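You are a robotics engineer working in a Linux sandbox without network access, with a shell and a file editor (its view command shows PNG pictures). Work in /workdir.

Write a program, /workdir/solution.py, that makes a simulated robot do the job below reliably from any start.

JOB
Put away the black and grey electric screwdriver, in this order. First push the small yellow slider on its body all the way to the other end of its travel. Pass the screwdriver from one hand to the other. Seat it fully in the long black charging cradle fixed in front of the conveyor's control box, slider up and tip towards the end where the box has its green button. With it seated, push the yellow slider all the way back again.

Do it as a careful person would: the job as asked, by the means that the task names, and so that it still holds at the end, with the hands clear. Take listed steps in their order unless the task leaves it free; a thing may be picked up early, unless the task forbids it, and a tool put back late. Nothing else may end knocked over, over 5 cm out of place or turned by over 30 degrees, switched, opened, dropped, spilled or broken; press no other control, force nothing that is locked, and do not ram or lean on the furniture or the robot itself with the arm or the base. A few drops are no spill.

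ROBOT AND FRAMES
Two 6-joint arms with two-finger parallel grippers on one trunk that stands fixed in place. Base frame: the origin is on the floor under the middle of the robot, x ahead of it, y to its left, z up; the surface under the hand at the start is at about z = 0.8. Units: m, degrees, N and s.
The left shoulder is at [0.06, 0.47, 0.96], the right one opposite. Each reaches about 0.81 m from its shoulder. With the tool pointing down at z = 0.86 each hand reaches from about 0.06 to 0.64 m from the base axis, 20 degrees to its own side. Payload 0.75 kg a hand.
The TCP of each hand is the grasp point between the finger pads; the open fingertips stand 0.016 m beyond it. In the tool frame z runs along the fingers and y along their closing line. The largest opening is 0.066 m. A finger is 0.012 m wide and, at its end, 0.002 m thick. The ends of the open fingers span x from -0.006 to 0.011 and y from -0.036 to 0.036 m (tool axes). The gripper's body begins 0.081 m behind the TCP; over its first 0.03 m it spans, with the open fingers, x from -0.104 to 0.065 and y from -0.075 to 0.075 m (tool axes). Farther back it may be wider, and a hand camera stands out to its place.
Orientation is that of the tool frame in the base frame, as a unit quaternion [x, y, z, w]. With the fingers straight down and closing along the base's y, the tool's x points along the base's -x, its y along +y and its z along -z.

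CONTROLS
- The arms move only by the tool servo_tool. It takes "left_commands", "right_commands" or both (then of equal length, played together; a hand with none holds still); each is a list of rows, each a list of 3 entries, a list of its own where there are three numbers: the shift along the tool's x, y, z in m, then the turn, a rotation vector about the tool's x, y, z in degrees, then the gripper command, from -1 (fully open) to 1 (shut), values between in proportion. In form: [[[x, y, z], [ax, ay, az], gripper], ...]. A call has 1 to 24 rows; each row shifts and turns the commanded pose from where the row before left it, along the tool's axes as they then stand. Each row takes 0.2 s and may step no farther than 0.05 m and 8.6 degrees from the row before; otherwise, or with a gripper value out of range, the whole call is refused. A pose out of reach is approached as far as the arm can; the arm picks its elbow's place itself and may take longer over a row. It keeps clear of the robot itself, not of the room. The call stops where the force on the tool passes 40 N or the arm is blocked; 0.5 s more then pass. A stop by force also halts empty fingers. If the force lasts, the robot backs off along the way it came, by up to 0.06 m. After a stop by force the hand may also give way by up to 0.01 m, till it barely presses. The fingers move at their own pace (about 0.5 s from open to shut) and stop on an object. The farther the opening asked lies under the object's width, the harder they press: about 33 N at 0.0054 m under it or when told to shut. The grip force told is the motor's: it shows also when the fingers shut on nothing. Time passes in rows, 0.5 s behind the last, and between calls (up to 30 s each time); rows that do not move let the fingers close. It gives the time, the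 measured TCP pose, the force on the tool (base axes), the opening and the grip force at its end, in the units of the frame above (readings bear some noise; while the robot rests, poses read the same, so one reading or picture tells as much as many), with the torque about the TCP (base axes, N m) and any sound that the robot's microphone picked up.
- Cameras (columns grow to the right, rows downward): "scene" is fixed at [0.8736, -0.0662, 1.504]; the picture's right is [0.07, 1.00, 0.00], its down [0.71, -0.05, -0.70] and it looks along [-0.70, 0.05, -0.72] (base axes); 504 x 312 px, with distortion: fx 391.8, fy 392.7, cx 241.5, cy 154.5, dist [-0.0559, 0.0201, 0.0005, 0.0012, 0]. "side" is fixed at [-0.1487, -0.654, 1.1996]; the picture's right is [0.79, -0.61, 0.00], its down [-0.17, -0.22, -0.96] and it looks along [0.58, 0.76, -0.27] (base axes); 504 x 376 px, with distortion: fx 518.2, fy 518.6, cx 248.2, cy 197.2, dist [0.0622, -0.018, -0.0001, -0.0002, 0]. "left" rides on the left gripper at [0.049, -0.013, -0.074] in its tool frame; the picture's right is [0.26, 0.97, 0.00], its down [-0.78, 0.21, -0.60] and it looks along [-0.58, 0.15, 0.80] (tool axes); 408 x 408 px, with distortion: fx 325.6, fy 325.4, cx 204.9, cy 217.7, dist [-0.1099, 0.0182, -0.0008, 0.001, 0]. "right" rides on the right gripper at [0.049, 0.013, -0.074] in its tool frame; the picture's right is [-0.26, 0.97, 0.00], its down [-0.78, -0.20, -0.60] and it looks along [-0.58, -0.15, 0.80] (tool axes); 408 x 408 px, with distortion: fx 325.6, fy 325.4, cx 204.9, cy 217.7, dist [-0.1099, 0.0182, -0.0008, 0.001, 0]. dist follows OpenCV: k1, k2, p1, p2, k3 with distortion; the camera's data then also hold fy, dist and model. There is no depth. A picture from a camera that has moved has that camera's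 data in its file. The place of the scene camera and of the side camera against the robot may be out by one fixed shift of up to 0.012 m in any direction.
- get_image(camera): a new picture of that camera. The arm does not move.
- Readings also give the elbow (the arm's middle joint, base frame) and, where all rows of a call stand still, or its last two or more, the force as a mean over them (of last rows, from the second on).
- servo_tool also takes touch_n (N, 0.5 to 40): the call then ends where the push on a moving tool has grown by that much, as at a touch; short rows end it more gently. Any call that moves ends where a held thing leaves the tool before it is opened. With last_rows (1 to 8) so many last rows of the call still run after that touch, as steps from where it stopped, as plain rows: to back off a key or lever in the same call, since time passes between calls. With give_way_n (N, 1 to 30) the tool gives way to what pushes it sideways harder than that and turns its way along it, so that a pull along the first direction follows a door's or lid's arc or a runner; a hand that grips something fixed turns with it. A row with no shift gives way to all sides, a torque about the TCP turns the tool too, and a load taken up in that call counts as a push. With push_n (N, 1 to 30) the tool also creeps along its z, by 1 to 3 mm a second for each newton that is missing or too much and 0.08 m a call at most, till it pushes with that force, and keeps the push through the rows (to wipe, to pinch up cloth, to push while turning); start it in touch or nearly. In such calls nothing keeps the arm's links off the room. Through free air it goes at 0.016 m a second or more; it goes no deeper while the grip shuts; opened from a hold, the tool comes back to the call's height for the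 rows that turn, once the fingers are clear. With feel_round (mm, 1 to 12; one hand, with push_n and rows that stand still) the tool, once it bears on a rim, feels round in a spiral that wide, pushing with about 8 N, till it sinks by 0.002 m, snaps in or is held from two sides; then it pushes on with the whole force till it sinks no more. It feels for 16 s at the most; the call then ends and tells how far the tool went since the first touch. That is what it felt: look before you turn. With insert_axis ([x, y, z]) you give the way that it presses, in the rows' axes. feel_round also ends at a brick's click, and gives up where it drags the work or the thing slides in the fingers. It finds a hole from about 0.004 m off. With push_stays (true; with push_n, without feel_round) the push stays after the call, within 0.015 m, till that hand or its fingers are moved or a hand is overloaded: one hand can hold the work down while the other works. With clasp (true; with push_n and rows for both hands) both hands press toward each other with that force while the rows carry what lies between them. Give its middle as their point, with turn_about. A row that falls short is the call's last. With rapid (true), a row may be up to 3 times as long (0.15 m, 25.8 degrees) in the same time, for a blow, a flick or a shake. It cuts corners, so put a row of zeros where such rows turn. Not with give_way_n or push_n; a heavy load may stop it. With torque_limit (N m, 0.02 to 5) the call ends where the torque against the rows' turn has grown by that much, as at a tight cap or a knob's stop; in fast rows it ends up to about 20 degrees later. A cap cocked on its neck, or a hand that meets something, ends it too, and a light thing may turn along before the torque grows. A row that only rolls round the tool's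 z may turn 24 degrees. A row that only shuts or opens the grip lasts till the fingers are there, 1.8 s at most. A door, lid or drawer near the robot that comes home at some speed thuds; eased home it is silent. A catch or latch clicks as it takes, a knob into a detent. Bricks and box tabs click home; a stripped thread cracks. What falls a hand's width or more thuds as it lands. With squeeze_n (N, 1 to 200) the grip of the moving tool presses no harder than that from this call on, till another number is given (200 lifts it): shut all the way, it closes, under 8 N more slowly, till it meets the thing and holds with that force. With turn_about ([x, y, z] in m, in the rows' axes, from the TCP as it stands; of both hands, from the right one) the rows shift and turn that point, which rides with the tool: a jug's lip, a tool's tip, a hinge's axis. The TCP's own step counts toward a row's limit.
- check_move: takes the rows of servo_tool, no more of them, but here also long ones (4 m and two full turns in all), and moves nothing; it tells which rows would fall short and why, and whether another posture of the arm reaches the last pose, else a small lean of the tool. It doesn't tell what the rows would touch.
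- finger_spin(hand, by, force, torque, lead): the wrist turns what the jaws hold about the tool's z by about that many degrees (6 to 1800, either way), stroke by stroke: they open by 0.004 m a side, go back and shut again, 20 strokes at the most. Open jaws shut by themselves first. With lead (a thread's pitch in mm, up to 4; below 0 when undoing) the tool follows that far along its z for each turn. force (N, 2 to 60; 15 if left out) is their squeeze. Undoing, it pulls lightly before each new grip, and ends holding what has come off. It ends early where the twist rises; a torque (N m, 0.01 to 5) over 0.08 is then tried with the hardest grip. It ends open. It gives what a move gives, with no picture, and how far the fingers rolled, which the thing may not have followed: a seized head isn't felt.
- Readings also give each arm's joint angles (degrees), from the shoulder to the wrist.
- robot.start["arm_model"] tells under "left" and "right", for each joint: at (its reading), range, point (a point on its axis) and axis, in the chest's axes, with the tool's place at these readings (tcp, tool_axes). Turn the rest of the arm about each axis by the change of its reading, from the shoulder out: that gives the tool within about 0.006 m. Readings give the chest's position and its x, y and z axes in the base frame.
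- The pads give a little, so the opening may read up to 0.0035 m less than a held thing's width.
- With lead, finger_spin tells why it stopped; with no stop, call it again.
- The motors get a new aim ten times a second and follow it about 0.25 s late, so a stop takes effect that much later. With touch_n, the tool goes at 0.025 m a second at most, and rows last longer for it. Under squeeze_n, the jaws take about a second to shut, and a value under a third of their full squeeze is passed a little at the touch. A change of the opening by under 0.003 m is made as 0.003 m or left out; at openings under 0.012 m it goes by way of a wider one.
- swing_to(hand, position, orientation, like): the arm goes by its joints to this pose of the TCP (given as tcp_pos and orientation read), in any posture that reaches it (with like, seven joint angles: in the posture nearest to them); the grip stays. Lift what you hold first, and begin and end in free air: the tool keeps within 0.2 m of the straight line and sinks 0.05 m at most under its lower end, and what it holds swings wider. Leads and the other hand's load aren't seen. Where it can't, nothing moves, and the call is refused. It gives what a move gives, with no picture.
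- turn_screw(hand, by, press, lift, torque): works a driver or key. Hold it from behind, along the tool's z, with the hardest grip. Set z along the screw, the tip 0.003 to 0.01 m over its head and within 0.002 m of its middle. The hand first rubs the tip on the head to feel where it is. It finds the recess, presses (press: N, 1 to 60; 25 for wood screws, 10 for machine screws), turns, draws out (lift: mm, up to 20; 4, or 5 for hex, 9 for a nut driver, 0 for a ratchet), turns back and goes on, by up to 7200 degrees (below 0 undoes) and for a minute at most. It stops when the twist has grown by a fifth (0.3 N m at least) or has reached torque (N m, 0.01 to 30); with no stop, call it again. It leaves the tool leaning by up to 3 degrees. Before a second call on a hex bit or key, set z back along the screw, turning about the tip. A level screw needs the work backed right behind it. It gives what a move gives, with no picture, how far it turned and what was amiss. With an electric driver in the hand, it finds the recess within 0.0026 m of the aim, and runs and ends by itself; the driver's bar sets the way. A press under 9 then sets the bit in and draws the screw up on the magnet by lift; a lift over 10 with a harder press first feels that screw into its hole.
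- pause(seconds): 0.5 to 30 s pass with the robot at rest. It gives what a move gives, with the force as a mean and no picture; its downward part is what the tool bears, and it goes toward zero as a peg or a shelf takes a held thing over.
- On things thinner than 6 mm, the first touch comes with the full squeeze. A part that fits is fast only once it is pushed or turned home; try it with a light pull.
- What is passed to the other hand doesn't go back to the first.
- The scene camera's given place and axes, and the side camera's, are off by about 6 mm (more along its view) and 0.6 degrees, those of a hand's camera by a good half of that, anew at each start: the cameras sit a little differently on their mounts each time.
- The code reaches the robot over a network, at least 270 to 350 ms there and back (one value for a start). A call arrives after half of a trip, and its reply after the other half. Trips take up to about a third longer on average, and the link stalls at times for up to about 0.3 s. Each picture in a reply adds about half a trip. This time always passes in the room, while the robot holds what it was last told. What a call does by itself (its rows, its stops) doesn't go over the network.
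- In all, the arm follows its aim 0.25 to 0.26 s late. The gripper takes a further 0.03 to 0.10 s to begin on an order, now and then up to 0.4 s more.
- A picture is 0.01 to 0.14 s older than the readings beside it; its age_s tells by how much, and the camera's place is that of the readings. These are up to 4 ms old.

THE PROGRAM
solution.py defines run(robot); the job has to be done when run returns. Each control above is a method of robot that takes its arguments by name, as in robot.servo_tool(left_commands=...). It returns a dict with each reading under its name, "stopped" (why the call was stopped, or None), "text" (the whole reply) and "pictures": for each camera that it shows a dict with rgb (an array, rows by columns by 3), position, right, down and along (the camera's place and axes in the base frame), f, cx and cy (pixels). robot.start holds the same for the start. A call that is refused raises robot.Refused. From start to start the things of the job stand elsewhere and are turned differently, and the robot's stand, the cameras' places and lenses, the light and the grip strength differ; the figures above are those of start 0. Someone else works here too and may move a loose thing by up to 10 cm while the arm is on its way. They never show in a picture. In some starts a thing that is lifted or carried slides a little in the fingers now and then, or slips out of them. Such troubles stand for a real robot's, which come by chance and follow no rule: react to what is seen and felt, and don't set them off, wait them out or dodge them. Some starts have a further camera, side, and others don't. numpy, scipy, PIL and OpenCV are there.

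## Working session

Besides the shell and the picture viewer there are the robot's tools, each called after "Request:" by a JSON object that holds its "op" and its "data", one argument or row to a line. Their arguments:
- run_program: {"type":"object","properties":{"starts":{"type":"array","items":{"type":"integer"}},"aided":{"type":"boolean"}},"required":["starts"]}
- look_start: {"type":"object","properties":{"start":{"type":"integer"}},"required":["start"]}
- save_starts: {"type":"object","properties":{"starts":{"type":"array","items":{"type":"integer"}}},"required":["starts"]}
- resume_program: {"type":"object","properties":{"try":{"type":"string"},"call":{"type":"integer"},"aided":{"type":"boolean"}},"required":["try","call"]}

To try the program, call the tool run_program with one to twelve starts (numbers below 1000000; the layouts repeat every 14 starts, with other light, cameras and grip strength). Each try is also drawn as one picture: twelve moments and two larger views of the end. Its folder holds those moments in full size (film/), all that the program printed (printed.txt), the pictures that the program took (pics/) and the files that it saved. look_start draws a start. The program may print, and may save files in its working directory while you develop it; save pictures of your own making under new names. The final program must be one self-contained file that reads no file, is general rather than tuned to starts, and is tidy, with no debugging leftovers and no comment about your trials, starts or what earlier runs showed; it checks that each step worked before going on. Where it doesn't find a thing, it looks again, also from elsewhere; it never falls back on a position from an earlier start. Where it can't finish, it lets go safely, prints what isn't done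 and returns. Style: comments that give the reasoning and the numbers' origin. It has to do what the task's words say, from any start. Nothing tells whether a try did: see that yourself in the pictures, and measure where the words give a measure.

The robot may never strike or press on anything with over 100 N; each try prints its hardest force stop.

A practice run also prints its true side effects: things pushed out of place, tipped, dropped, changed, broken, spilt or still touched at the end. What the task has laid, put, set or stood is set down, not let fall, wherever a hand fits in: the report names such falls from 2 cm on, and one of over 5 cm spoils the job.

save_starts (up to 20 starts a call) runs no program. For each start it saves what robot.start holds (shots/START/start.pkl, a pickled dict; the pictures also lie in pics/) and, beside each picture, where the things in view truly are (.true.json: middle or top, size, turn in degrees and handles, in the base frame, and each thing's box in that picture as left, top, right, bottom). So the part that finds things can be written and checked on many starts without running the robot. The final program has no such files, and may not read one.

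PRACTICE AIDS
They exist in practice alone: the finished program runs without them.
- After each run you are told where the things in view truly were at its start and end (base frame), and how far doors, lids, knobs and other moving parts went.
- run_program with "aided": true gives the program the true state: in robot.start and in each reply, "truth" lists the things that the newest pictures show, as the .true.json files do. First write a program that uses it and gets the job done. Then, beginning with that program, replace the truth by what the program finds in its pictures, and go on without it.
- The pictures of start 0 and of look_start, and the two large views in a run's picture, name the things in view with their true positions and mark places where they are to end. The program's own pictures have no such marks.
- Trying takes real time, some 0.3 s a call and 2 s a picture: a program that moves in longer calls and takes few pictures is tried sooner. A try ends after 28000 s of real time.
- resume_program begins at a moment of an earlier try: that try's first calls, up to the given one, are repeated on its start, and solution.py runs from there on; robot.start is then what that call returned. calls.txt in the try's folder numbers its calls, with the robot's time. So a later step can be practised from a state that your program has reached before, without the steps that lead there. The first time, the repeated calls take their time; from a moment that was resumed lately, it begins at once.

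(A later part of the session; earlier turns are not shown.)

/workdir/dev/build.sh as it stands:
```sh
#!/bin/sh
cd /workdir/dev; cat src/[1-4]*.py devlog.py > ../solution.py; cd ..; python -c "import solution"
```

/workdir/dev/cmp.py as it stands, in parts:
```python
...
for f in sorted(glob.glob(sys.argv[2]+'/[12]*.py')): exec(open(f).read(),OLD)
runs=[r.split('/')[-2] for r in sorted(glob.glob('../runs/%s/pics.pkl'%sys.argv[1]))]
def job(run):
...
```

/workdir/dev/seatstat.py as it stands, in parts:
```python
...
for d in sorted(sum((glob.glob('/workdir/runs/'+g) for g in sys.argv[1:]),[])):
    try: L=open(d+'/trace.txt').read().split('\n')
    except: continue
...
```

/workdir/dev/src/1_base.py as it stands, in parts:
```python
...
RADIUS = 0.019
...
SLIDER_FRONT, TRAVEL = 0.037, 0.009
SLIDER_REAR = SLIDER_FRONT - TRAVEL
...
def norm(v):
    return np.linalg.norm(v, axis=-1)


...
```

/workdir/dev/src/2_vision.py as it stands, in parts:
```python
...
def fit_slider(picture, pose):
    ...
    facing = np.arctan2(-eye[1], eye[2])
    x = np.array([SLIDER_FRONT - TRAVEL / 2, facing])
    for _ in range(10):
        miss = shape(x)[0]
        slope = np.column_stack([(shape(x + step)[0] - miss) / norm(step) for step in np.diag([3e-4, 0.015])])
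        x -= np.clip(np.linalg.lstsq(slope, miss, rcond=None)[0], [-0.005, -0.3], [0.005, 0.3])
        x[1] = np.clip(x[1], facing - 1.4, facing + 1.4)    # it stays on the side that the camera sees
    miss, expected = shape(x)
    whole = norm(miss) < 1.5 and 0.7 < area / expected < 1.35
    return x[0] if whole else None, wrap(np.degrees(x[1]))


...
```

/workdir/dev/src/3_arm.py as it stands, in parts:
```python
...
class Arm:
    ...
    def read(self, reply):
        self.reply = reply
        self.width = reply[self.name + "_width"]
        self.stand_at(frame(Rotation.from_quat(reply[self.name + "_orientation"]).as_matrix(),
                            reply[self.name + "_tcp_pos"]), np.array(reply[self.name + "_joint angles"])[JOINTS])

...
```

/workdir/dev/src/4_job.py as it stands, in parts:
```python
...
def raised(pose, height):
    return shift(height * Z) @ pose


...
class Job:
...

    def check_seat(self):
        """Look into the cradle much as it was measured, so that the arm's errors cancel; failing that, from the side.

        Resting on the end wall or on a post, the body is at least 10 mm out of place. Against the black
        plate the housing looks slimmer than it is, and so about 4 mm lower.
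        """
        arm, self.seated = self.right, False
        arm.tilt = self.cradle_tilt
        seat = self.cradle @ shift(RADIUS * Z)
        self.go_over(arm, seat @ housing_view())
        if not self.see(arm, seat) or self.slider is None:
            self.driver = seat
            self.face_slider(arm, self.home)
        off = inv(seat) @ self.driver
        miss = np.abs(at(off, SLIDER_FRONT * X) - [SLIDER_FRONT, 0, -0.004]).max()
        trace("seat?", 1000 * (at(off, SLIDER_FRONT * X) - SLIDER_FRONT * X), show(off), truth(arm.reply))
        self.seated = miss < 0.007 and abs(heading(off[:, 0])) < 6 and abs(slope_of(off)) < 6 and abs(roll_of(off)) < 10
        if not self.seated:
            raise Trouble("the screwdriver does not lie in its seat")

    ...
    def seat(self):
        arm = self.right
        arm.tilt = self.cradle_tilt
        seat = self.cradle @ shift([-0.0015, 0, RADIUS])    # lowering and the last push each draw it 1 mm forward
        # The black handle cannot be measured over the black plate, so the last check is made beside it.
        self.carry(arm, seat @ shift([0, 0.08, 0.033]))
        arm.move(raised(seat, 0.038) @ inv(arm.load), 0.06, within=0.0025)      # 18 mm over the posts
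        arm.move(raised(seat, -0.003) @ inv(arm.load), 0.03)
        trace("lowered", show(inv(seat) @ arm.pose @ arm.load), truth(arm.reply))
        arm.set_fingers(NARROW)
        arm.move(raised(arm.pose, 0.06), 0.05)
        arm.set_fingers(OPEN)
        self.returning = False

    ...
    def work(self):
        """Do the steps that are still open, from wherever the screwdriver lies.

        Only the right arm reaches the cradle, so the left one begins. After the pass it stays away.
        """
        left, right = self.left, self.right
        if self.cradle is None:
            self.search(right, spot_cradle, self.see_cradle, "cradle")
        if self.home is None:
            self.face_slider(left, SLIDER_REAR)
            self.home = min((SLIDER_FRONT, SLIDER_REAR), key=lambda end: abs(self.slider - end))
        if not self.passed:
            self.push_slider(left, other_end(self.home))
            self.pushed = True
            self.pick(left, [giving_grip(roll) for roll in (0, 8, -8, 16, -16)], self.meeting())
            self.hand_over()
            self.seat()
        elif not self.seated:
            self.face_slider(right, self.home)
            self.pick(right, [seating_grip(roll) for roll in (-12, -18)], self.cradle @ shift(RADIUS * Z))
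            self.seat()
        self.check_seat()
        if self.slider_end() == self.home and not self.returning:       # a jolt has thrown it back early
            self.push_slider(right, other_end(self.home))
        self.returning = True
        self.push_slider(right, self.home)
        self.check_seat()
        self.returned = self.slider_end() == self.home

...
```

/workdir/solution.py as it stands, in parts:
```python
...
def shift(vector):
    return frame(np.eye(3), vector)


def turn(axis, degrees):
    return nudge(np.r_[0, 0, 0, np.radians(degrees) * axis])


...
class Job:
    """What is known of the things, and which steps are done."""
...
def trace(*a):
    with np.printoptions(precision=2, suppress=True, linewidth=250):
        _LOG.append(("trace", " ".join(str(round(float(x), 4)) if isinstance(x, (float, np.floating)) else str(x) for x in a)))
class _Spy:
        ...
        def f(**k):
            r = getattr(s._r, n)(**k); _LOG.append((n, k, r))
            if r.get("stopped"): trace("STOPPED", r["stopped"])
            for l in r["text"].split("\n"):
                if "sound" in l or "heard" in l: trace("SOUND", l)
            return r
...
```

Request:
{"op": "run_program", "data": {
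  "starts": [34,35,44,39,46,48],
  "aided": true
}}

```text
start 34: the program ran to its end; ended at 172 s after 86 calls; force stops 0; side effects: none; picture: runs/020_start34/film.png
truly, at the start (base frame, m): screwdriver direction slider middle [0.369, -0.006, 0.841], slid to 0.0 (shut 0.0, open 0.009); electric screwdriver middle [0.359, -0.042, 0.819], turned -106.0 degrees; charging cradle top [0.567, -0.05, 0.812], turned -90.0 degrees; screwdriver bit middle [0.394, 0.078, 0.819], turned to 0.0 degrees (shut 0.0, open 360.0); screwdriver chuck middle [0.387, 0.053, 0.819], slid to -0.0 (shut 0.0, open 0.003); belt speed dial middle [0.638, -0.202, 0.87], turned to 0.0 degrees (shut -135.0, open 135.0); belt direction switch middle [0.638, -0.147, 0.87], turned to 45.0 degrees (shut -45.0, open 45.0); red stop button middle [0.638, -0.095, 0.866], slid to -0.0 (shut 0.0, open 0.004); steel screw dish middle [0.584, 0.085, 0.809], turned -90.0 degrees; emergency stop button middle [0.665, -0.263, 0.884], slid to 0.0 (shut 0.0, open 0.006); green start button middle [0.638, -0.048, 0.866], slid to -0.0 (shut 0.0, open 0.004); main switch middle [0.692, -0.19, 0.87], turned to 90.0 degrees (shut 0.0, open 90.0); lid middle [0.678, -0.41, 0.943], turned -90.0 degrees; detergent bottle middle [0.678, -0.41, 0.874], turned -90.0 degrees; contact block slider middle [0.586, -0.51, 0.845], slid to 0.045 (shut 0.0, open 0.045)
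truly, at the end (base frame, m): screwdriver direction slider middle [0.568, -0.011, 0.853], slid to 0.0 (shut 0.0, open 0.009); electric screwdriver middle [0.568, -0.048, 0.831], turned -90.0 degrees; charging cradle top [0.567, -0.05, 0.812], turned -90.0 degrees; contact block slider middle [0.586, -0.51, 0.845], slid to 0.045 (shut 0.0, open 0.045); lid middle [0.678, -0.41, 0.943], turned -90.0 degrees; black test lead middle [0.589, -0.594, 0.866]; emergency stop button middle [0.665, -0.263, 0.884], slid to 0.0 (shut 0.0, open 0.006); belt speed dial middle [0.638, -0.202, 0.87], turned to 0.0 degrees (shut -135.0, open 135.0); detergent bottle middle [0.678, -0.41, 0.874], turned -90.0 degrees; test supply switch middle [0.53, -0.695, 0.884], turned to -45.0 degrees (shut -45.0, open 45.0); belt direction switch middle [0.638, -0.147, 0.87], turned to 45.0 degrees (shut -45.0, open 45.0); cross screwdriver middle [0.43, -0.74, 0.815], turned -86.0 degrees; screwdriver bit middle [0.568, 0.076, 0.831], turned to -0.0 degrees (shut 0.0, open 360.0); antistatic brush middle [0.35, -0.731, 0.805], turned -96.0 degrees; steel screw dish middle [0.584, 0.085, 0.809], turned -90.0 degrees; screwdriver chuck middle [0.568, 0.051, 0.831], slid to -0.0 (shut 0.0, open 0.003)
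truly, parts that move: screwdriver direction slider slides from 0 (shut) to 9 (open) mm: 0 at the start, 0 to 9 on the way, 0 at the end; screwdriver bit turns from 0 (shut) to 360 (open) degrees: 0 at the start, 0 to 0 on the way, -0 at the end; screwdriver chuck slides from 0 (shut) to 3 (open) mm: -0 at the start, -0 to -0 on the way, -0 at the end; belt speed dial turns from -135 (shut) to 135 (open) degrees: 0 at the start, 0 to 0 on the way, 0 at the end; belt direction switch turns from -45 (shut) to 45 (open) degrees: 45 at the start, 45 to 45 on the way, 45 at the end; red stop button slides from 0 (shut) to 4 (open) mm: -0 at the start, -0 to -0 on the way, -0 at the end; emergency stop button slides from 0 (shut) to 6 (open) mm: 0 at the start, 0 to 0 on the way, 0 at the end; green start button slides from 0 (shut) to 4 (open) mm: -0 at the start, -0 to -0 on the way, -0 at the end
Done.

start 35: the program ran to its end; ended at 164 s after 85 calls; force stops 0; side effects: none; picture: runs/020_start35/film.png
truly, at the start (base frame, m): screwdriver direction slider middle [0.294, -0.026, 0.841], slid to 0.0 (shut 0.0, open 0.009); electric screwdriver middle [0.289, -0.063, 0.819], turned -97.0 degrees; charging cradle top [0.517, -0.15, 0.812], turned -90.0 degrees; screwdriver bit middle [0.304, 0.061, 0.819], turned to -0.0 degrees (shut 0.0, open 360.0); screwdriver chuck middle [0.301, 0.035, 0.819], slid to -0.0 (shut 0.0, open 0.003); belt direction switch middle [0.588, -0.247, 0.87], turned to 45.0 degrees (shut -45.0, open 45.0); belt speed dial middle [0.588, -0.302, 0.87], turned to 0.0 degrees (shut -135.0, open 135.0); red stop button middle [0.588, -0.195, 0.866], slid to -0.0 (shut 0.0, open 0.004); emergency stop button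 middle [0.615, -0.363, 0.884], slid to 0.0 (shut 0.0, open 0.006); green start button middle [0.588, -0.148, 0.866], slid to -0.0 (shut 0.0, open 0.004); main switch middle [0.642, -0.29, 0.87], turned to 90.0 degrees (shut 0.0, open 90.0); pan head screw middle [0.535, -0.019, 0.807], turned 137.0 degrees; pan head screw middle [0.538, -0.007, 0.807], turned -62.0 degrees; pan head screw middle [0.547, 0.006, 0.807], turned 9.0 degrees; pan head screw middle [0.549, -0.008, 0.807], turned 155.0 degrees; lid middle [0.628, -0.51, 0.943], turned -90.0 degrees
truly, at the end (base frame, m): screwdriver direction slider middle [0.518, -0.116, 0.853], slid to 0.0 (shut 0.0, open 0.009); electric screwdriver middle [0.518, -0.153, 0.831], turned -90.0 degrees; belt speed dial middle [0.588, -0.302, 0.87], turned to 0.0 degrees (shut -135.0, open 135.0); emergency stop button middle [0.615, -0.363, 0.884], slid to 0.0 (shut 0.0, open 0.006); belt direction switch middle [0.588, -0.247, 0.87], turned to 45.0 degrees (shut -45.0, open 45.0); red stop button middle [0.588, -0.195, 0.866], slid to -0.0 (shut 0.0, open 0.004); lid middle [0.628, -0.51, 0.943], turned -90.0 degrees; main switch middle [0.642, -0.29, 0.87], turned to 90.0 degrees (shut 0.0, open 90.0); contact block slider middle [0.536, -0.61, 0.845], slid to 0.045 (shut 0.0, open 0.045); green start button middle [0.588, -0.148, 0.866], slid to -0.0 (shut 0.0, open 0.004); detergent bottle middle [0.628, -0.51, 0.874], turned -90.0 degrees; screwdriver chuck middle [0.518, -0.054, 0.831], slid to -0.0 (shut 0.0, open 0.003); black test lead middle [0.539, -0.694, 0.866]; screwdriver bit middle [0.518, -0.029, 0.831], turned to -0.0 degrees (shut 0.0, open 360.0)
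truly, parts that move: screwdriver direction slider slides from 0 (shut) to 9 (open) mm: 0 at the start, 0 to 9 on the way, 0 at the end; screwdriver bit turns from 0 (shut) to 360 (open) degrees: -0 at the start, -0 to -0 on the way, -0 at the end; screwdriver chuck slides from 0 (shut) to 3 (open) mm: -0 at the start, -0 to -0 on the way, -0 at the end; belt direction switch turns from -45 (shut) to 45 (open) degrees: 45 at the start, 45 to 45 on the way, 45 at the end; belt speed dial turns from -135 (shut) to 135 (open) degrees: 0 at the start, 0 to 0 on the way, 0 at the end; red stop button slides from 0 (shut) to 4 (open) mm: -0 at the start, -0 to -0 on the way, -0 at the end; emergency stop button slides from 0 (shut) to 6 (open) mm: 0 at the start, 0 to 0 on the way, 0 at the end; green start button slides from 0 (shut) to 4 (open) mm: -0 at the start, -0 to -0 on the way, -0 at the end
Done.

start 44: the program ran to its end; ended at 192 s after 96 calls; force stops 0; side effects: none; picture: runs/020_start44/film.png
truly, at the start (base frame, m): screwdriver direction slider middle [0.351, 0.341, 0.841], slid to 0.0 (shut 0.0, open 0.009); electric screwdriver middle [0.362, 0.305, 0.819], turned -73.0 degrees; charging cradle top [0.517, -0.1, 0.812], turned -90.0 degrees; screwdriver chuck middle [0.334, 0.4, 0.819], slid to -0.0 (shut 0.0, open 0.003); screwdriver bit middle [0.326, 0.425, 0.819], turned to -0.0 degrees (shut 0.0, open 360.0); green start button middle [0.588, -0.098, 0.866], slid to -0.0 (shut 0.0, open 0.004); red stop button middle [0.588, -0.145, 0.866], slid to -0.0 (shut 0.0, open 0.004); belt direction switch middle [0.588, -0.197, 0.87], turned to 45.0 degrees (shut -45.0, open 45.0); belt speed dial middle [0.588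, -0.252, 0.87], turned to 0.0 degrees (shut -135.0, open 135.0); steel screw dish middle [0.605, 0.184, 0.809], turned -90.0 degrees
truly, at the end (base frame, m): screwdriver direction slider middle [0.518, -0.065, 0.853], slid to -0.0 (shut 0.0, open 0.009); electric screwdriver middle [0.518, -0.102, 0.831], turned -90.0 degrees; charging cradle top [0.517, -0.1, 0.812], turned -90.0 degrees; belt speed dial middle [0.588, -0.252, 0.87], turned to 0.0 degrees (shut -135.0, open 135.0); emergency stop button middle [0.615, -0.313, 0.884], slid to 0.0 (shut 0.0, open 0.006); contact block slider middle [0.536, -0.56, 0.845], slid to 0.045 (shut 0.0, open 0.045); lid middle [0.628, -0.46, 0.943], turned -90.0 degrees; belt direction switch middle [0.588, -0.197, 0.87], turned to 45.0 degrees (shut -45.0, open 45.0); detergent bottle middle [0.628, -0.46, 0.874], turned -90.0 degrees; red stop button middle [0.588, -0.145, 0.866], slid to -0.0 (shut 0.0, open 0.004); main switch middle [0.642, -0.24, 0.87], turned to 90.0 degrees (shut 0.0, open 90.0); black test lead middle [0.539, -0.644, 0.866]; steel screw dish middle [0.605, 0.184, 0.809], turned -90.0 degrees; green start button middle [0.588, -0.098, 0.866], slid to -0.0 (shut 0.0, open 0.004); yellow code scanner middle [0.535, 0.66, 0.813], turned -90.0 degrees; screwdriver bit middle [0.518, 0.022, 0.831], turned to 0.0 degrees (shut 0.0, open 360.0)
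truly, parts that move: screwdriver direction slider slides from 0 (shut) to 9 (open) mm: 0 at the start, 0 to 9 on the way, -0 at the end; screwdriver chuck slides from 0 (shut) to 3 (open) mm: -0 at the start, -0 to -0 on the way, -0 at the end; screwdriver bit turns from 0 (shut) to 360 (open) degrees: -0 at the start, -0 to -0 on the way, 0 at the end; green start button slides from 0 (shut) to 4 (open) mm: -0 at the start, -0 to -0 on the way, -0 at the end; red stop button slides from 0 (shut) to 4 (open) mm: -0 at the start, -0 to -0 on the way, -0 at the end; belt direction switch turns from -45 (shut) to 45 (open) degrees: 45 at the start, 45 to 45 on the way, 45 at the end; belt speed dial turns from -135 (shut) to 135 (open) degrees: 0 at the start, 0 to 0 on the way, 0 at the end; scan button slides from 0 (shut) to 2 (open) mm: -0 at the start, -0 to -0 on the way, -0 at the end
Done.

start 39: the program ran to its end; ended at 218 s after 102 calls; force stops 0; side effects: none; picture: runs/020_start39/film.png
truly, at the start (base frame, m): screwdriver direction slider middle [0.339, 0.331, 0.841], slid to 0.0 (shut 0.0, open 0.009); electric screwdriver middle [0.376, 0.331, 0.819], turned 0.0 degrees; charging cradle top [0.567, -0.1, 0.812], turned -90.0 degrees; screwdriver chuck middle [0.277, 0.331, 0.819], slid to -0.0 (shut 0.0, open 0.003); screwdriver bit middle [0.251, 0.33, 0.819], turned to -0.0 degrees (shut 0.0, open 360.0); green start button middle [0.638, -0.098, 0.866], slid to -0.0 (shut 0.0, open 0.004); red stop button middle [0.638, -0.145, 0.866], slid to -0.0 (shut 0.0, open 0.004); belt direction switch middle [0.638, -0.197, 0.87], turned to 45.0 degrees (shut -45.0, open 45.0)
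truly, at the end (base frame, m): screwdriver direction slider middle [0.567, -0.065, 0.853], slid to 0.0001 (shut 0.0, open 0.009); electric screwdriver middle [0.567, -0.102, 0.831], turned -90.0 degrees; charging cradle top [0.567, -0.1, 0.812], turned -90.0 degrees; belt speed dial middle [0.638, -0.252, 0.87], turned to 0.0 degrees (shut -135.0, open 135.0); contact block slider middle [0.586, -0.56, 0.845], slid to 0.045 (shut 0.0, open 0.045); emergency stop button middle [0.665, -0.313, 0.884], slid to 0.0 (shut 0.0, open 0.006); lid middle [0.678, -0.46, 0.943], turned -90.0 degrees; belt direction switch middle [0.638, -0.197, 0.87], turned to 45.0 degrees (shut -45.0, open 45.0); detergent bottle middle [0.678, -0.46, 0.874], turned -90.0 degrees; red stop button middle [0.638, -0.145, 0.866], slid to -0.0 (shut 0.0, open 0.004); black test lead middle [0.589, -0.644, 0.866]; main switch middle [0.692, -0.24, 0.87], turned to 90.0 degrees (shut 0.0, open 90.0); steel screw dish middle [0.655, 0.204, 0.809], turned -90.0 degrees; green start button middle [0.638, -0.098, 0.866], slid to -0.0 (shut 0.0, open 0.004)
truly, parts that move: screwdriver direction slider slides from 0 (shut) to 9 (open) mm: 0 at the start, 0 to 9 on the way, 0.1 at the end; screwdriver chuck slides from 0 (shut) to 3 (open) mm: -0 at the start, -0 to -0 on the way, -0 at the end; screwdriver bit turns from 0 (shut) to 360 (open) degrees: -0 at the start, -0 to -0 on the way, -0 at the end; green start button slides from 0 (shut) to 4 (open) mm: -0 at the start, -0 to -0 on the way, -0 at the end; red stop button slides from 0 (shut) to 4 (open) mm: -0 at the start, -0 to -0 on the way, -0 at the end; belt direction switch turns from -45 (shut) to 45 (open) degrees: 45 at the start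, 45 to 45 on the way, 45 at the end; belt speed dial turns from -135 (shut) to 135 (open) degrees: 0 at the start, 0 to 0 on the way, 0 at the end; main switch turns from 0 (shut) to 90 (open) degrees: 90 at the start, 90 to 90 on the way, 90 at the end
Done.

start 46: the program ran to its end; ended at 191 s after 92 calls; force stops 0; side effects: none; picture: runs/020_start46/film.png
truly, at the start (base frame, m): screwdriver direction slider middle [0.319, -0.068, 0.841], slid to 0.0 (shut 0.0, open 0.009); electric screwdriver middle [0.356, -0.068, 0.819], turned 0.0 degrees; charging cradle top [0.517, -0.15, 0.812], turned -90.0 degrees; screwdriver chuck middle [0.257, -0.069, 0.819], slid to -0.0 (shut 0.0, open 0.003); screwdriver bit middle [0.231, -0.069, 0.819], turned to -0.0 degrees (shut 0.0, open 360.0); green start button middle [0.588, -0.148, 0.866], slid to -0.0 (shut 0.0, open 0.004); belt direction switch middle [0.588, -0.247, 0.87], turned to 45.0 degrees (shut -45.0, open 45.0); belt speed dial middle [0.588, -0.302, 0.87], turned to 0.0 degrees (shut -135.0, open 135.0); red stop button middle [0.588, -0.195, 0.866], slid to -0.0 (shut 0.0, open 0.004); steel screw dish middle [0.637, -0.015, 0.809], turned -90.0 degrees; emergency stop button middle [0.615, -0.363, 0.884], slid to 0.0 (shut 0.0, open 0.006); main switch middle [0.642, -0.29, 0.87], turned to 90.0 degrees (shut 0.0, open 90.0)
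truly, at the end (base frame, m): screwdriver direction slider middle [0.518, -0.117, 0.853], slid to 0.0 (shut 0.0, open 0.009); electric screwdriver middle [0.518, -0.154, 0.831], turned -90.0 degrees; charging cradle top [0.517, -0.15, 0.812], turned -90.0 degrees; belt speed dial middle [0.588, -0.302, 0.87], turned to 0.0 degrees (shut -135.0, open 135.0); belt direction switch middle [0.588, -0.247, 0.87], turned to 45.0 degrees (shut -45.0, open 45.0); emergency stop button middle [0.615, -0.363, 0.884], slid to 0.0 (shut 0.0, open 0.006); red stop button middle [0.588, -0.195, 0.866], slid to -0.0 (shut 0.0, open 0.004); lid middle [0.628, -0.51, 0.943], turned -90.0 degrees; main switch middle [0.642, -0.29, 0.87], turned to 90.0 degrees (shut 0.0, open 90.0); green start button middle [0.588, -0.148, 0.866], slid to -0.0 (shut 0.0, open 0.004); contact block slider middle [0.536, -0.61, 0.845], slid to 0.045 (shut 0.0, open 0.045); detergent bottle middle [0.628, -0.51, 0.874], turned -90.0 degrees; yellow code scanner middle [0.535, 0.61, 0.813], turned -90.0 degrees; screwdriver chuck middle [0.519, -0.055, 0.831], slid to -0.0 (shut 0.0, open 0.003); screwdriver bit middle [0.519, -0.029, 0.831], turned to -0.0 degrees (shut 0.0, open 360.0); black test lead middle [0.539, -0.694, 0.866]
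truly, parts that move: screwdriver direction slider slides from 0 (shut) to 9 (open) mm: 0 at the start, 0 to 9 on the way, 0 at the end; screwdriver chuck slides from 0 (shut) to 3 (open) mm: -0 at the start, -0 to -0 on the way, -0 at the end; screwdriver bit turns from 0 (shut) to 360 (open) degrees: -0 at the start, -0 to -0 on the way, -0 at the end; green start button slides from 0 (shut) to 4 (open) mm: -0 at the start, -0 to -0 on the way, -0 at the end; belt direction switch turns from -45 (shut) to 45 (open) degrees: 45 at the start, 45 to 45 on the way, 45 at the end; belt speed dial turns from -135 (shut) to 135 (open) degrees: 0 at the start, 0 to 0 on the way, 0 at the end; red stop button slides from 0 (shut) to 4 (open) mm: -0 at the start, -0 to -0 on the way, -0 at the end; emergency stop button slides from 0 (shut) to 6 (open) mm: 0 at the start, 0 to 0 on the way, 0 at the end
Done.

start 48: the program ran to its end; ended at 180 s after 89 calls; force stops 0; side effects: none; picture: runs/020_start48/film.png
truly, at the start (base frame, m): screwdriver direction slider middle [0.369, -0.006, 0.841], slid to 0.0 (shut 0.0, open 0.009); electric screwdriver middle [0.359, -0.042, 0.819], turned -106.0 degrees; charging cradle top [0.567, -0.05, 0.812], turned -90.0 degrees; screwdriver chuck middle [0.387, 0.053, 0.819], slid to -0.0 (shut 0.0, open 0.003); screwdriver bit middle [0.394, 0.078, 0.819], turned to 0.0 degrees (shut 0.0, open 360.0); belt speed dial middle [0.638, -0.202, 0.87], turned to 0.0 degrees (shut -135.0, open 135.0); belt direction switch middle [0.638, -0.147, 0.87], turned to 45.0 degrees (shut -45.0, open 45.0); emergency stop button middle [0.665, -0.263, 0.884], slid to 0.0 (shut 0.0, open 0.006); red stop button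 middle [0.638, -0.095, 0.866], slid to -0.0 (shut 0.0, open 0.004); green start button middle [0.638, -0.048, 0.866], slid to -0.0 (shut 0.0, open 0.004); main switch middle [0.692, -0.19, 0.87], turned to 90.0 degrees (shut 0.0, open 90.0); lid middle [0.678, -0.41, 0.943], turned -90.0 degrees; pan head screw middle [0.57, 0.081, 0.807], turned 137.0 degrees; pan head screw middle [0.574, 0.093, 0.807], turned -62.0 degrees; pan head screw middle [0.581, 0.079, 0.807], turned 19.0 degrees; pan head screw middle [0.584, 0.092, 0.807], turned 155.0 degrees
truly, at the end (base frame, m): screwdriver direction slider middle [0.568, -0.012, 0.853], slid to 0.0 (shut 0.0, open 0.009); electric screwdriver middle [0.568, -0.049, 0.831], turned -90.0 degrees; charging cradle top [0.567, -0.05, 0.812], turned -90.0 degrees; contact block slider middle [0.586, -0.51, 0.845], slid to 0.045 (shut 0.0, open 0.045); lid middle [0.678, -0.41, 0.943], turned -90.0 degrees; black test lead middle [0.589, -0.594, 0.866]; emergency stop button middle [0.665, -0.263, 0.884], slid to 0.0 (shut 0.0, open 0.006); belt speed dial middle [0.638, -0.202, 0.87], turned to 0.0 degrees (shut -135.0, open 135.0); detergent bottle middle [0.678, -0.41, 0.874], turned -90.0 degrees; test supply switch middle [0.53, -0.695, 0.884], turned to -45.0 degrees (shut -45.0, open 45.0); belt direction switch middle [0.638, -0.147, 0.87], turned to 45.0 degrees (shut -45.0, open 45.0); screwdriver bit middle [0.568, 0.075, 0.831], turned to -0.0 degrees (shut 0.0, open 360.0); cross screwdriver middle [0.43, -0.74, 0.815], turned -86.0 degrees; pan head screw middle [0.582, 0.105, 0.807], turned 9.0 degrees; pan head screw middle [0.574, 0.093, 0.807], turned -62.0 degrees; antistatic brush middle [0.35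, -0.731, 0.805], turned -96.0 degrees
truly, parts that move: screwdriver direction slider slides from 0 (shut) to 9 (open) mm: 0 at the start, 0 to 9 on the way, 0 at the end; screwdriver chuck slides from 0 (shut) to 3 (open) mm: -0 at the start, -0 to -0 on the way, -0 at the end; screwdriver bit turns from 0 (shut) to 360 (open) degrees: 0 at the start, 0 to 0 on the way, -0 at the end; belt speed dial turns from -135 (shut) to 135 (open) degrees: 0 at the start, 0 to 0 on the way, 0 at the end; belt direction switch turns from -45 (shut) to 45 (open) degrees: 45 at the start, 45 to 45 on the way, 45 at the end; emergency stop button slides from 0 (shut) to 6 (open) mm: 0 at the start, 0 to 0 on the way, 0 at the end; red stop button slides from 0 (shut) to 4 (open) mm: -0 at the start, -0 to -0 on the way, -0 at the end; green start button slides from 0 (shut) to 4 (open) mm: -0 at the start, -0 to -0 on the way, -0 at the end
Done.
```

```bash
cd /workdir/dev; cat > exp5.txt <<'E'

_see = Job.see
def see(self, arm, guess=None, lying=True):
    ok = _see(self, arm, guess, lying)
    if not hasattr(self, "n"):
        self.n = 0; self.rng = np.random.default_rng(int(1e4 * sum(self.robot.start["left_tcp_pos"])))
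        self.when = {int(self.rng.integers(1, 4))}; self.when.add(min(self.when) + int(self.rng.integers(4, 7)))
    import inspect
    names = [f.function for f in inspect.stack()[1:4]]
    if ok and lying and arm is self.left and names[:2] != ["keep_in_sight", "pick"]:
        self.n += 1
        if self.n in self.when:
            a, d = self.rng.uniform(0, 6.28), self.rng.uniform(0.03, 0.1)
            v = d * np.array([np.cos(a), np.sin(a), 0])
            self.driver = shift(v) @ self.driver @ turn(Z, self.rng.uniform(-25, 25))
            print("FAKE MOVE", self.n, names, np.round(v, 3)); trace("FAKE", v)
    return ok
Job.see = see
E
./build.sh; cat exp5.txt >> ../solution.py
```

```text
(no output)
```

Request:
{"op": "run_program", "data": {
  "starts": [0,3,9,10,13],
  "aided": true
}}

```text
start 0: the program ran to its end; ended at 191 s after 95 calls; force stops 0; side effects: none; picture: runs/021_start0/film.png
truly, at the start (base frame, m): screwdriver direction slider middle [0.316, 0.063, 0.841], slid to 0.0 (shut 0.0, open 0.009); electric screwdriver middle [0.353, 0.069, 0.819], turned 10.0 degrees; charging cradle top [0.517, -0.15, 0.812], turned -90.0 degrees; screwdriver chuck middle [0.255, 0.052, 0.819], slid to -0.0 (shut 0.0, open 0.003); screwdriver bit middle [0.23, 0.048, 0.819], turned to -0.0 degrees (shut 0.0, open 360.0); green start button middle [0.588, -0.148, 0.866], slid to -0.0 (shut 0.0, open 0.004); red stop button middle [0.588, -0.195, 0.866], slid to -0.0 (shut 0.0, open 0.004); belt direction switch middle [0.588, -0.247, 0.87], turned to 45.0 degrees (shut -45.0, open 45.0); belt speed dial middle [0.588, -0.302, 0.87], turned to 0.0 degrees (shut -135.0, open 135.0); steel screw dish middle [0.605, 0.136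, 0.809], turned -90.0 degrees; main switch middle [0.642, -0.29, 0.87], turned to 90.0 degrees (shut 0.0, open 90.0); emergency stop button middle [0.615, -0.363, 0.884], slid to 0.0 (shut 0.0, open 0.006)
truly, at the end (base frame, m): screwdriver direction slider middle [0.518, -0.117, 0.853], slid to 0.0 (shut 0.0, open 0.009); electric screwdriver middle [0.518, -0.154, 0.831], turned -90.0 degrees; charging cradle top [0.517, -0.15, 0.812], turned -90.0 degrees; belt speed dial middle [0.588, -0.302, 0.87], turned to 0.0 degrees (shut -135.0, open 135.0); belt direction switch middle [0.588, -0.247, 0.87], turned to 45.0 degrees (shut -45.0, open 45.0); emergency stop button middle [0.615, -0.363, 0.884], slid to 0.0 (shut 0.0, open 0.006); red stop button middle [0.588, -0.195, 0.866], slid to -0.0 (shut 0.0, open 0.004); lid middle [0.628, -0.51, 0.943], turned -90.0 degrees; main switch middle [0.642, -0.29, 0.87], turned to 90.0 degrees (shut 0.0, open 90.0); contact block slider middle [0.536, -0.61, 0.845], slid to 0.045 (shut 0.0, open 0.045); green start button middle [0.588, -0.148, 0.866], slid to -0.0 (shut 0.0, open 0.004); detergent bottle middle [0.628, -0.51, 0.874], turned -90.0 degrees; yellow code scanner middle [0.535, 0.61, 0.813], turned -90.0 degrees; screwdriver chuck middle [0.518, -0.055, 0.831], slid to -0.0 (shut 0.0, open 0.003); steel screw dish middle [0.605, 0.136, 0.809], turned -90.0 degrees; screwdriver bit middle [0.518, -0.029, 0.831], turned to -0.0 degrees (shut 0.0, open 360.0)
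truly, parts that move: screwdriver direction slider slides from 0 (shut) to 9 (open) mm: 0 at the start, 0 to 9 on the way, 0 at the end; screwdriver chuck slides from 0 (shut) to 3 (open) mm: -0 at the start, -0 to -0 on the way, -0 at the end; screwdriver bit turns from 0 (shut) to 360 (open) degrees: -0 at the start, -0 to -0 on the way, -0 at the end; green start button slides from 0 (shut) to 4 (open) mm: -0 at the start, -0 to -0 on the way, -0 at the end; red stop button slides from 0 (shut) to 4 (open) mm: -0 at the start, -0 to -0 on the way, -0 at the end; belt direction switch turns from -45 (shut) to 45 (open) degrees: 45 at the start, 45 to 45 on the way, 45 at the end; belt speed dial turns from -135 (shut) to 135 (open) degrees: 0 at the start, 0 to 0 on the way, 0 at the end; main switch turns from 0 (shut) to 90 (open) degrees: 90 at the start, 90 to 90 on the way, 90 at the end
FAKE MOVE 3 ['hover', 'face_slider', 'push_slider'] [-0.018 -0.025  0.   ]
FAKE MOVE 7 ['push_slider', 'work', 'run'] [-0.025 -0.036  0.   ]
Done.

start 3: the program ran to its end; ended at 189 s after 96 calls; force stops 0; side effects: none; picture: runs/021_start3/film.png
truly, at the start (base frame, m): screwdriver direction slider middle [0.326, 0.14, 0.841], slid to 0.0 (shut 0.0, open 0.009); electric screwdriver middle [0.354, 0.117, 0.819], turned -39.0 degrees; charging cradle top [0.517, -0.1, 0.812], turned -90.0 degrees; screwdriver chuck middle [0.277, 0.179, 0.819], slid to -0.0 (shut 0.0, open 0.003); green start button middle [0.588, -0.098, 0.866], slid to -0.0 (shut 0.0, open 0.004); screwdriver bit middle [0.257, 0.195, 0.819], turned to 0.0 degrees (shut 0.0, open 360.0); red stop button middle [0.588, -0.145, 0.866], slid to -0.0 (shut 0.0, open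 0.004); belt direction switch middle [0.588, -0.197, 0.87], turned to 45.0 degrees (shut -45.0, open 45.0); pan head screw middle [0.594, 0.201, 0.807], turned -62.0 degrees; pan head screw middle [0.603, 0.214, 0.807], turned 9.0 degrees; steel screw dish middle [0.605, 0.193, 0.809], turned -90.0 degrees; pan head screw middle [0.616, 0.201, 0.807], turned -68.0 degrees; belt speed dial middle [0.588, -0.252, 0.87], turned to 0.0 degrees (shut -135.0, open 135.0); main switch middle [0.642, -0.24, 0.87], turned to 90.0 degrees (shut 0.0, open 90.0); emergency stop button middle [0.615, -0.313, 0.884], slid to 0.0 (shut 0.0, open 0.006); small white edge block middle [0.761, 0.277, 0.809], turned -90.0 degrees
truly, at the end (base frame, m): screwdriver direction slider middle [0.518, -0.066, 0.853], slid to 0.0 (shut 0.0, open 0.009); electric screwdriver middle [0.518, -0.103, 0.831], turned -90.0 degrees; charging cradle top [0.517, -0.1, 0.812], turned -90.0 degrees; belt speed dial middle [0.588, -0.252, 0.87], turned to 0.0 degrees (shut -135.0, open 135.0); emergency stop button middle [0.615, -0.313, 0.884], slid to 0.0 (shut 0.0, open 0.006); contact block slider middle [0.536, -0.56, 0.845], slid to 0.045 (shut 0.0, open 0.045); lid middle [0.628, -0.46, 0.943], turned -90.0 degrees; belt direction switch middle [0.588, -0.197, 0.87], turned to 45.0 degrees (shut -45.0, open 45.0); detergent bottle middle [0.628, -0.46, 0.874], turned -90.0 degrees; red stop button middle [0.588, -0.145, 0.866], slid to -0.0 (shut 0.0, open 0.004); main switch middle [0.642, -0.24, 0.87], turned to 90.0 degrees (shut 0.0, open 90.0); black test lead middle [0.539, -0.644, 0.866]; steel screw dish middle [0.605, 0.193, 0.809], turned -90.0 degrees; green start button middle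 [0.588, -0.098, 0.866], slid to -0.0 (shut 0.0, open 0.004); yellow code scanner middle [0.535, 0.66, 0.813], turned -90.0 degrees; scan button middle [0.535, 0.672, 0.826], slid to -0.0 (shut 0.0, open 0.002)
truly, parts that move: screwdriver direction slider slides from 0 (shut) to 9 (open) mm: 0 at the start, 0 to 9 on the way, 0 at the end; screwdriver chuck slides from 0 (shut) to 3 (open) mm: -0 at the start, -0 to -0 on the way, -0 at the end; green start button slides from 0 (shut) to 4 (open) mm: -0 at the start, -0 to -0 on the way, -0 at the end; screwdriver bit turns from 0 (shut) to 360 (open) degrees: 0 at the start, 0 to 0 on the way, 0 at the end; red stop button slides from 0 (shut) to 4 (open) mm: -0 at the start, -0 to -0 on the way, -0 at the end; belt direction switch turns from -45 (shut) to 45 (open) degrees: 45 at the start, 45 to 45 on the way, 45 at the end; belt speed dial turns from -135 (shut) to 135 (open) degrees: 0 at the start, 0 to 0 on the way, 0 at the end; main switch turns from 0 (shut) to 90 (open) degrees: 90 at the start, 90 to 90 on the way, 90 at the end
FAKE MOVE 3 ['hover', 'face_slider', 'push_slider'] [-0.036  0.068  0.   ]
Done.

start 9: the program ran to its end; ended at 186 s after 92 calls; force stops 0; side effects: none; picture: runs/021_start9/film.png
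truly, at the start (base frame, m): screwdriver direction slider middle [0.303, -0.02, 0.841], slid to 0.0 (shut 0.0, open 0.009); electric screwdriver middle [0.324, -0.05, 0.819], turned -55.0 degrees; charging cradle top [0.517, -0.15, 0.812], turned -90.0 degrees; screwdriver bit middle [0.252, 0.052, 0.819], turned to 0.0 degrees (shut 0.0, open 360.0); screwdriver chuck middle [0.267, 0.031, 0.819], slid to -0.0 (shut 0.0, open 0.003); belt direction switch middle [0.588, -0.247, 0.87], turned to 45.0 degrees (shut -45.0, open 45.0); belt speed dial middle [0.588, -0.302, 0.87], turned to 0.0 degrees (shut -135.0, open 135.0); red stop button middle [0.588, -0.195, 0.866], slid to -0.0 (shut 0.0, open 0.004); emergency stop button middle [0.615, -0.363, 0.884], slid to 0.0 (shut 0.0, open 0.006); green start button middle [0.588, -0.148, 0.866], slid to -0.0 (shut 0.0, open 0.004); main switch middle [0.642, -0.29, 0.87], turned to 90.0 degrees (shut 0.0, open 90.0); lid middle [0.628, -0.51, 0.943], turned -90.0 degrees; steel screw dish middle [0.605, 0.024, 0.809], turned -90.0 degrees; detergent bottle middle [0.628, -0.51, 0.874], turned -90.0 degrees; contact block slider middle [0.536, -0.61, 0.845], slid to 0.045 (shut 0.0, open 0.045)
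truly, at the end (base frame, m): screwdriver direction slider middle [0.516, -0.115, 0.853], slid to 0.0001 (shut 0.0, open 0.009); electric screwdriver middle [0.516, -0.152, 0.831], turned -90.0 degrees; charging cradle top [0.517, -0.15, 0.812], turned -90.0 degrees; belt speed dial middle [0.588, -0.302, 0.87], turned to 0.0 degrees (shut -135.0, open 135.0); emergency stop button middle [0.615, -0.363, 0.884], slid to 0.0 (shut 0.0, open 0.006); belt direction switch middle [0.588, -0.247, 0.87], turned to 45.0 degrees (shut -45.0, open 45.0); red stop button middle [0.588, -0.195, 0.866], slid to -0.0 (shut 0.0, open 0.004); lid middle [0.628, -0.51, 0.943], turned -90.0 degrees; main switch middle [0.642, -0.29, 0.87], turned to 90.0 degrees (shut 0.0, open 90.0); contact block slider middle [0.536, -0.61, 0.845], slid to 0.045 (shut 0.0, open 0.045); green start button middle [0.588, -0.148, 0.866], slid to -0.0 (shut 0.0, open 0.004); detergent bottle middle [0.628, -0.51, 0.874], turned -90.0 degrees; yellow code scanner middle [0.535, 0.61, 0.813], turned -90.0 degrees; scan button middle [0.535, 0.622, 0.826], slid to -0.0 (shut 0.0, open 0.002); screwdriver chuck middle [0.516, -0.053, 0.831], slid to -0.0 (shut 0.0, open 0.003); black test lead middle [0.539, -0.694, 0.866]
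truly, parts that move: screwdriver direction slider slides from 0 (shut) to 9 (open) mm: 0 at the start, 0 to 9 on the way, 0.1 at the end; screwdriver bit turns from 0 (shut) to 360 (open) degrees: 0 at the start, 0 to 0 on the way, 0 at the end; screwdriver chuck slides from 0 (shut) to 3 (open) mm: -0 at the start, -0 to -0 on the way, -0 at the end; belt direction switch turns from -45 (shut) to 45 (open) degrees: 45 at the start, 45 to 45 on the way, 45 at the end; belt speed dial turns from -135 (shut) to 135 (open) degrees: 0 at the start, 0 to 0 on the way, 0 at the end; red stop button slides from 0 (shut) to 4 (open) mm: -0 at the start, -0 to -0 on the way, -0 at the end; emergency stop button slides from 0 (shut) to 6 (open) mm: 0 at the start, 0 to 0 on the way, 0 at the end; green start button slides from 0 (shut) to 4 (open) mm: -0 at the start, -0 to -0 on the way, -0 at the end
FAKE MOVE 1 ['<lambda>', 'search', 'find_driver'] [-0.008  0.037  0.   ]
FAKE MOVE 7 ['hover', 'pick', 'work'] [-0.02  -0.048  0.   ]
Done.

start 10: the program ran to its end; ended at 209 s after 112 calls; force stops 0; side effects: none; picture: runs/021_start10/film.png
truly, at the start (base frame, m): screwdriver direction slider middle [0.334, -0.016, 0.841], slid to 0.0 (shut 0.0, open 0.009); electric screwdriver middle [0.339, -0.053, 0.819], turned -82.0 degrees; charging cradle top [0.517, -0.1, 0.812], turned -90.0 degrees; screwdriver bit middle [0.321, 0.07, 0.819], turned to -0.0 degrees (shut 0.0, open 360.0); screwdriver chuck middle [0.325, 0.045, 0.819], slid to -0.0 (shut 0.0, open 0.003); pan head screw middle [0.516, 0.055, 0.807], turned 9.0 degrees; steel screw dish middle [0.518, 0.035, 0.809], turned -90.0 degrees; belt direction switch middle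 [0.588, -0.197, 0.87], turned to 45.0 degrees (shut -45.0, open 45.0); red stop button middle [0.588, -0.145, 0.866], slid to -0.0 (shut 0.0, open 0.004); green start button middle [0.588, -0.098, 0.866], slid to -0.0 (shut 0.0, open 0.004); belt speed dial middle [0.588, -0.252, 0.87], turned to 0.0 degrees (shut -135.0, open 135.0); emergency stop button middle [0.615, -0.313, 0.884], slid to 0.0 (shut 0.0, open 0.006); main switch middle [0.642, -0.24, 0.87], turned to 90.0 degrees (shut 0.0, open 90.0)
truly, at the end (base frame, m): screwdriver direction slider middle [0.518, -0.065, 0.853], slid to 0.0 (shut 0.0, open 0.009); electric screwdriver middle [0.518, -0.102, 0.831], turned -90.0 degrees; charging cradle top [0.517, -0.1, 0.812], turned -90.0 degrees; belt speed dial middle [0.588, -0.252, 0.87], turned to 0.0 degrees (shut -135.0, open 135.0); emergency stop button middle [0.615, -0.313, 0.884], slid to 0.0 (shut 0.0, open 0.006); contact block slider middle [0.536, -0.56, 0.845], slid to 0.045 (shut 0.0, open 0.045); lid middle [0.628, -0.46, 0.943], turned -90.0 degrees; belt direction switch middle [0.588, -0.197, 0.87], turned to 45.0 degrees (shut -45.0, open 45.0); detergent bottle middle [0.628, -0.46, 0.874], turned -90.0 degrees; red stop button middle [0.588, -0.145, 0.866], slid to -0.0 (shut 0.0, open 0.004); main switch middle [0.642, -0.24, 0.87], turned to 90.0 degrees (shut 0.0, open 90.0); black test lead middle [0.539, -0.644, 0.866]; green start button middle [0.588, -0.098, 0.866], slid to -0.0 (shut 0.0, open 0.004); yellow code scanner middle [0.535, 0.66, 0.813], turned -90.0 degrees; screwdriver bit middle [0.518, 0.022, 0.831], turned to -0.0 degrees (shut 0.0, open 360.0); steel screw dish middle [0.518, 0.035, 0.809], turned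 -90.0 degrees
truly, parts that move: screwdriver direction slider slides from 0 (shut) to 9 (open) mm: 0 at the start, 0 to 9 on the way, 0 at the end; screwdriver bit turns from 0 (shut) to 360 (open) degrees: -0 at the start, -0 to -0 on the way, -0 at the end; screwdriver chuck slides from 0 (shut) to 3 (open) mm: -0 at the start, -0 to -0 on the way, -0 at the end; belt direction switch turns from -45 (shut) to 45 (open) degrees: 45 at the start, 45 to 45 on the way, 45 at the end; red stop button slides from 0 (shut) to 4 (open) mm: -0 at the start, -0 to -0 on the way, -0 at the end; green start button slides from 0 (shut) to 4 (open) mm: -0 at the start, -0 to -0 on the way, -0 at the end; belt speed dial turns from -135 (shut) to 135 (open) degrees: 0 at the start, 0 to 0 on the way, 0 at the end; emergency stop button slides from 0 (shut) to 6 (open) mm: 0 at the start, 0 to 0 on the way, 0 at the end
FAKE MOVE 3 ['hover', 'face_slider', 'push_slider'] [0.051 0.021 0.   ]
FAKE MOVE 7 ['push_slider', 'work', 'run'] [0.098 0.017 0.   ]
Done.

start 13: the program ran to its end; ended at 195 s after 98 calls; force stops 0; side effects: none; picture: runs/021_start13/film.png
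truly, at the start (base frame, m): screwdriver direction slider middle [0.416, 0.013, 0.841], slid to 0.0 (shut 0.0, open 0.009); electric screwdriver middle [0.43, -0.021, 0.819], turned -68.0 degrees; charging cradle top [0.567, -0.15, 0.812], turned -90.0 degrees; screwdriver bit middle [0.383, 0.094, 0.819], turned to 0.0 degrees (shut 0.0, open 360.0); screwdriver chuck middle [0.392, 0.07, 0.819], slid to -0.0 (shut 0.0, open 0.003); red stop button middle [0.638, -0.195, 0.866], slid to -0.0 (shut 0.0, open 0.004); belt direction switch middle [0.638, -0.247, 0.87], turned to 45.0 degrees (shut -45.0, open 45.0); green start button middle [0.638, -0.148, 0.866], slid to -0.0 (shut 0.0, open 0.004); belt speed dial middle [0.638, -0.302, 0.87], turned to 0.0 degrees (shut -135.0, open 135.0); emergency stop button middle [0.665, -0.363, 0.884], slid to 0.0 (shut 0.0, open 0.006); main switch middle [0.692, -0.29, 0.87], turned to 90.0 degrees (shut 0.0, open 90.0); steel screw dish middle [0.655, -0.05, 0.809], turned -90.0 degrees
truly, at the end (base frame, m): screwdriver direction slider middle [0.567, -0.116, 0.853], slid to -0.0 (shut 0.0, open 0.009); electric screwdriver middle [0.568, -0.153, 0.831], turned -89.0 degrees; charging cradle top [0.567, -0.15, 0.812], turned -90.0 degrees; belt speed dial middle [0.638, -0.302, 0.87], turned to 0.0 degrees (shut -135.0, open 135.0); belt direction switch middle [0.638, -0.247, 0.87], turned to 45.0 degrees (shut -45.0, open 45.0); emergency stop button middle [0.665, -0.363, 0.884], slid to 0.0 (shut 0.0, open 0.006); red stop button middle [0.638, -0.195, 0.866], slid to -0.0 (shut 0.0, open 0.004); lid middle [0.678, -0.51, 0.943], turned -90.0 degrees; contact block slider middle [0.586, -0.61, 0.845],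 slid to 0.045 (shut 0.0, open 0.045); green start button middle [0.638, -0.148, 0.866], slid to -0.0 (shut 0.0, open 0.004); main switch middle [0.692, -0.29, 0.87], turned to 90.0 degrees (shut 0.0, open 90.0); yellow code scanner middle [0.585, 0.61, 0.813], turned -90.0 degrees; scan button middle [0.585, 0.622, 0.826], slid to -0.0 (shut 0.0, open 0.002); detergent bottle middle [0.678, -0.51, 0.874], turned -90.0 degrees; screwdriver chuck middle [0.567, -0.054, 0.831], slid to -0.0 (shut 0.0, open 0.003)
truly, parts that move: screwdriver direction slider slides from 0 (shut) to 9 (open) mm: 0 at the start, 0 to 9 on the way, -0 at the end; screwdriver bit turns from 0 (shut) to 360 (open) degrees: 0 at the start, 0 to 0 on the way, 0 at the end; screwdriver chuck slides from 0 (shut) to 3 (open) mm: -0 at the start, -0 to -0 on the way, -0 at the end; red stop button slides from 0 (shut) to 4 (open) mm: -0 at the start, -0 to -0 on the way, -0 at the end; belt direction switch turns from -45 (shut) to 45 (open) degrees: 45 at the start, 45 to 45 on the way, 45 at the end; green start button slides from 0 (shut) to 4 (open) mm: -0 at the start, -0 to -0 on the way, -0 at the end; belt speed dial turns from -135 (shut) to 135 (open) degrees: 0 at the start, 0 to 0 on the way, 0 at the end; emergency stop button slides from 0 (shut) to 6 (open) mm: 0 at the start, 0 to 0 on the way, 0 at the end
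FAKE MOVE 3 ['hover', 'face_slider', 'push_slider'] [-0.04   0.059  0.   ]
FAKE MOVE 7 ['push_slider', 'work', 'run'] [-0.018  0.046  0.   ]
Done.
```

```bash
cd /workdir/dev; python - <<'E'
s=open('src/4_job.py').read()
s=s.replace('''        seat = self.cradle @ shift([-0.0015, 0, RADIUS])    # lowering and the last push each draw it 1 mm forward
''','''        seat = self.seat_pose()
''').replace('''        seat = self.cradle @ shift(RADIUS * Z)
''','''        seat = self.seat_pose()
''').replace("self.cradle @ shift(RADIUS * Z))","self.seat_pose())")
s=s.replace('''    def check_seat(self):''','''    def seat_pose(self):
        return raised(self.cradle, RADIUS)

    def check_seat(self):''')
open('src/4_job.py','w').write(s)
s=open('src/2_vision.py').read()
s=s.replace('''    whole = norm(miss) < 1.5 and 0.7 < area / expected < 1.35
''','''    whole = norm(miss) < 1.5 and 0.7 < area / expected < 1.35 and SLIDER_REAR - 0.005 < x[0] < SLIDER_FRONT + 0.005
''')
open('src/2_vision.py','w').write(s)
E
grep -E 'TROUBLE' ../runs/0{08,09,10,11,12,13,14,15,16,17,20,21}_*/trace.txt | sed 's/; the commanded pose is now the measured one//; s/..\/runs\///; s/\/trace.txt//' | grep -E 'left the tool|slipped|does not sit' | cut -c1-190
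```

```text
009_start6:49 TROUBLE stopped in row 5 (left hand): the held thing left the tool | TRUE [0.36, -0.039, 0.819] y-104.0 t0 s0.009
011_start16:193 TROUBLE stopped in row 4 (right hand): the held thing left the tool | TRUE [0.362, -0.011, 0.819] y-88.0 t0 s0.0
011_start16:216 TROUBLE stopped in row 6 (right hand): the held thing left the tool | TRUE [0.409, -0.028, 0.819] y-84.0 t83 s0.0
013_start16:177 TROUBLE stopped in row 7 (left hand): the held thing left the tool | TRUE [0.372, 0.302, 0.819] y-73.0 t0 s0.009
017_start30:49 TROUBLE the screwdriver does not sit as it did in the left hand | TRUE [0.359, -0.001, 0.844] y-89.0 t15 s0.009
```

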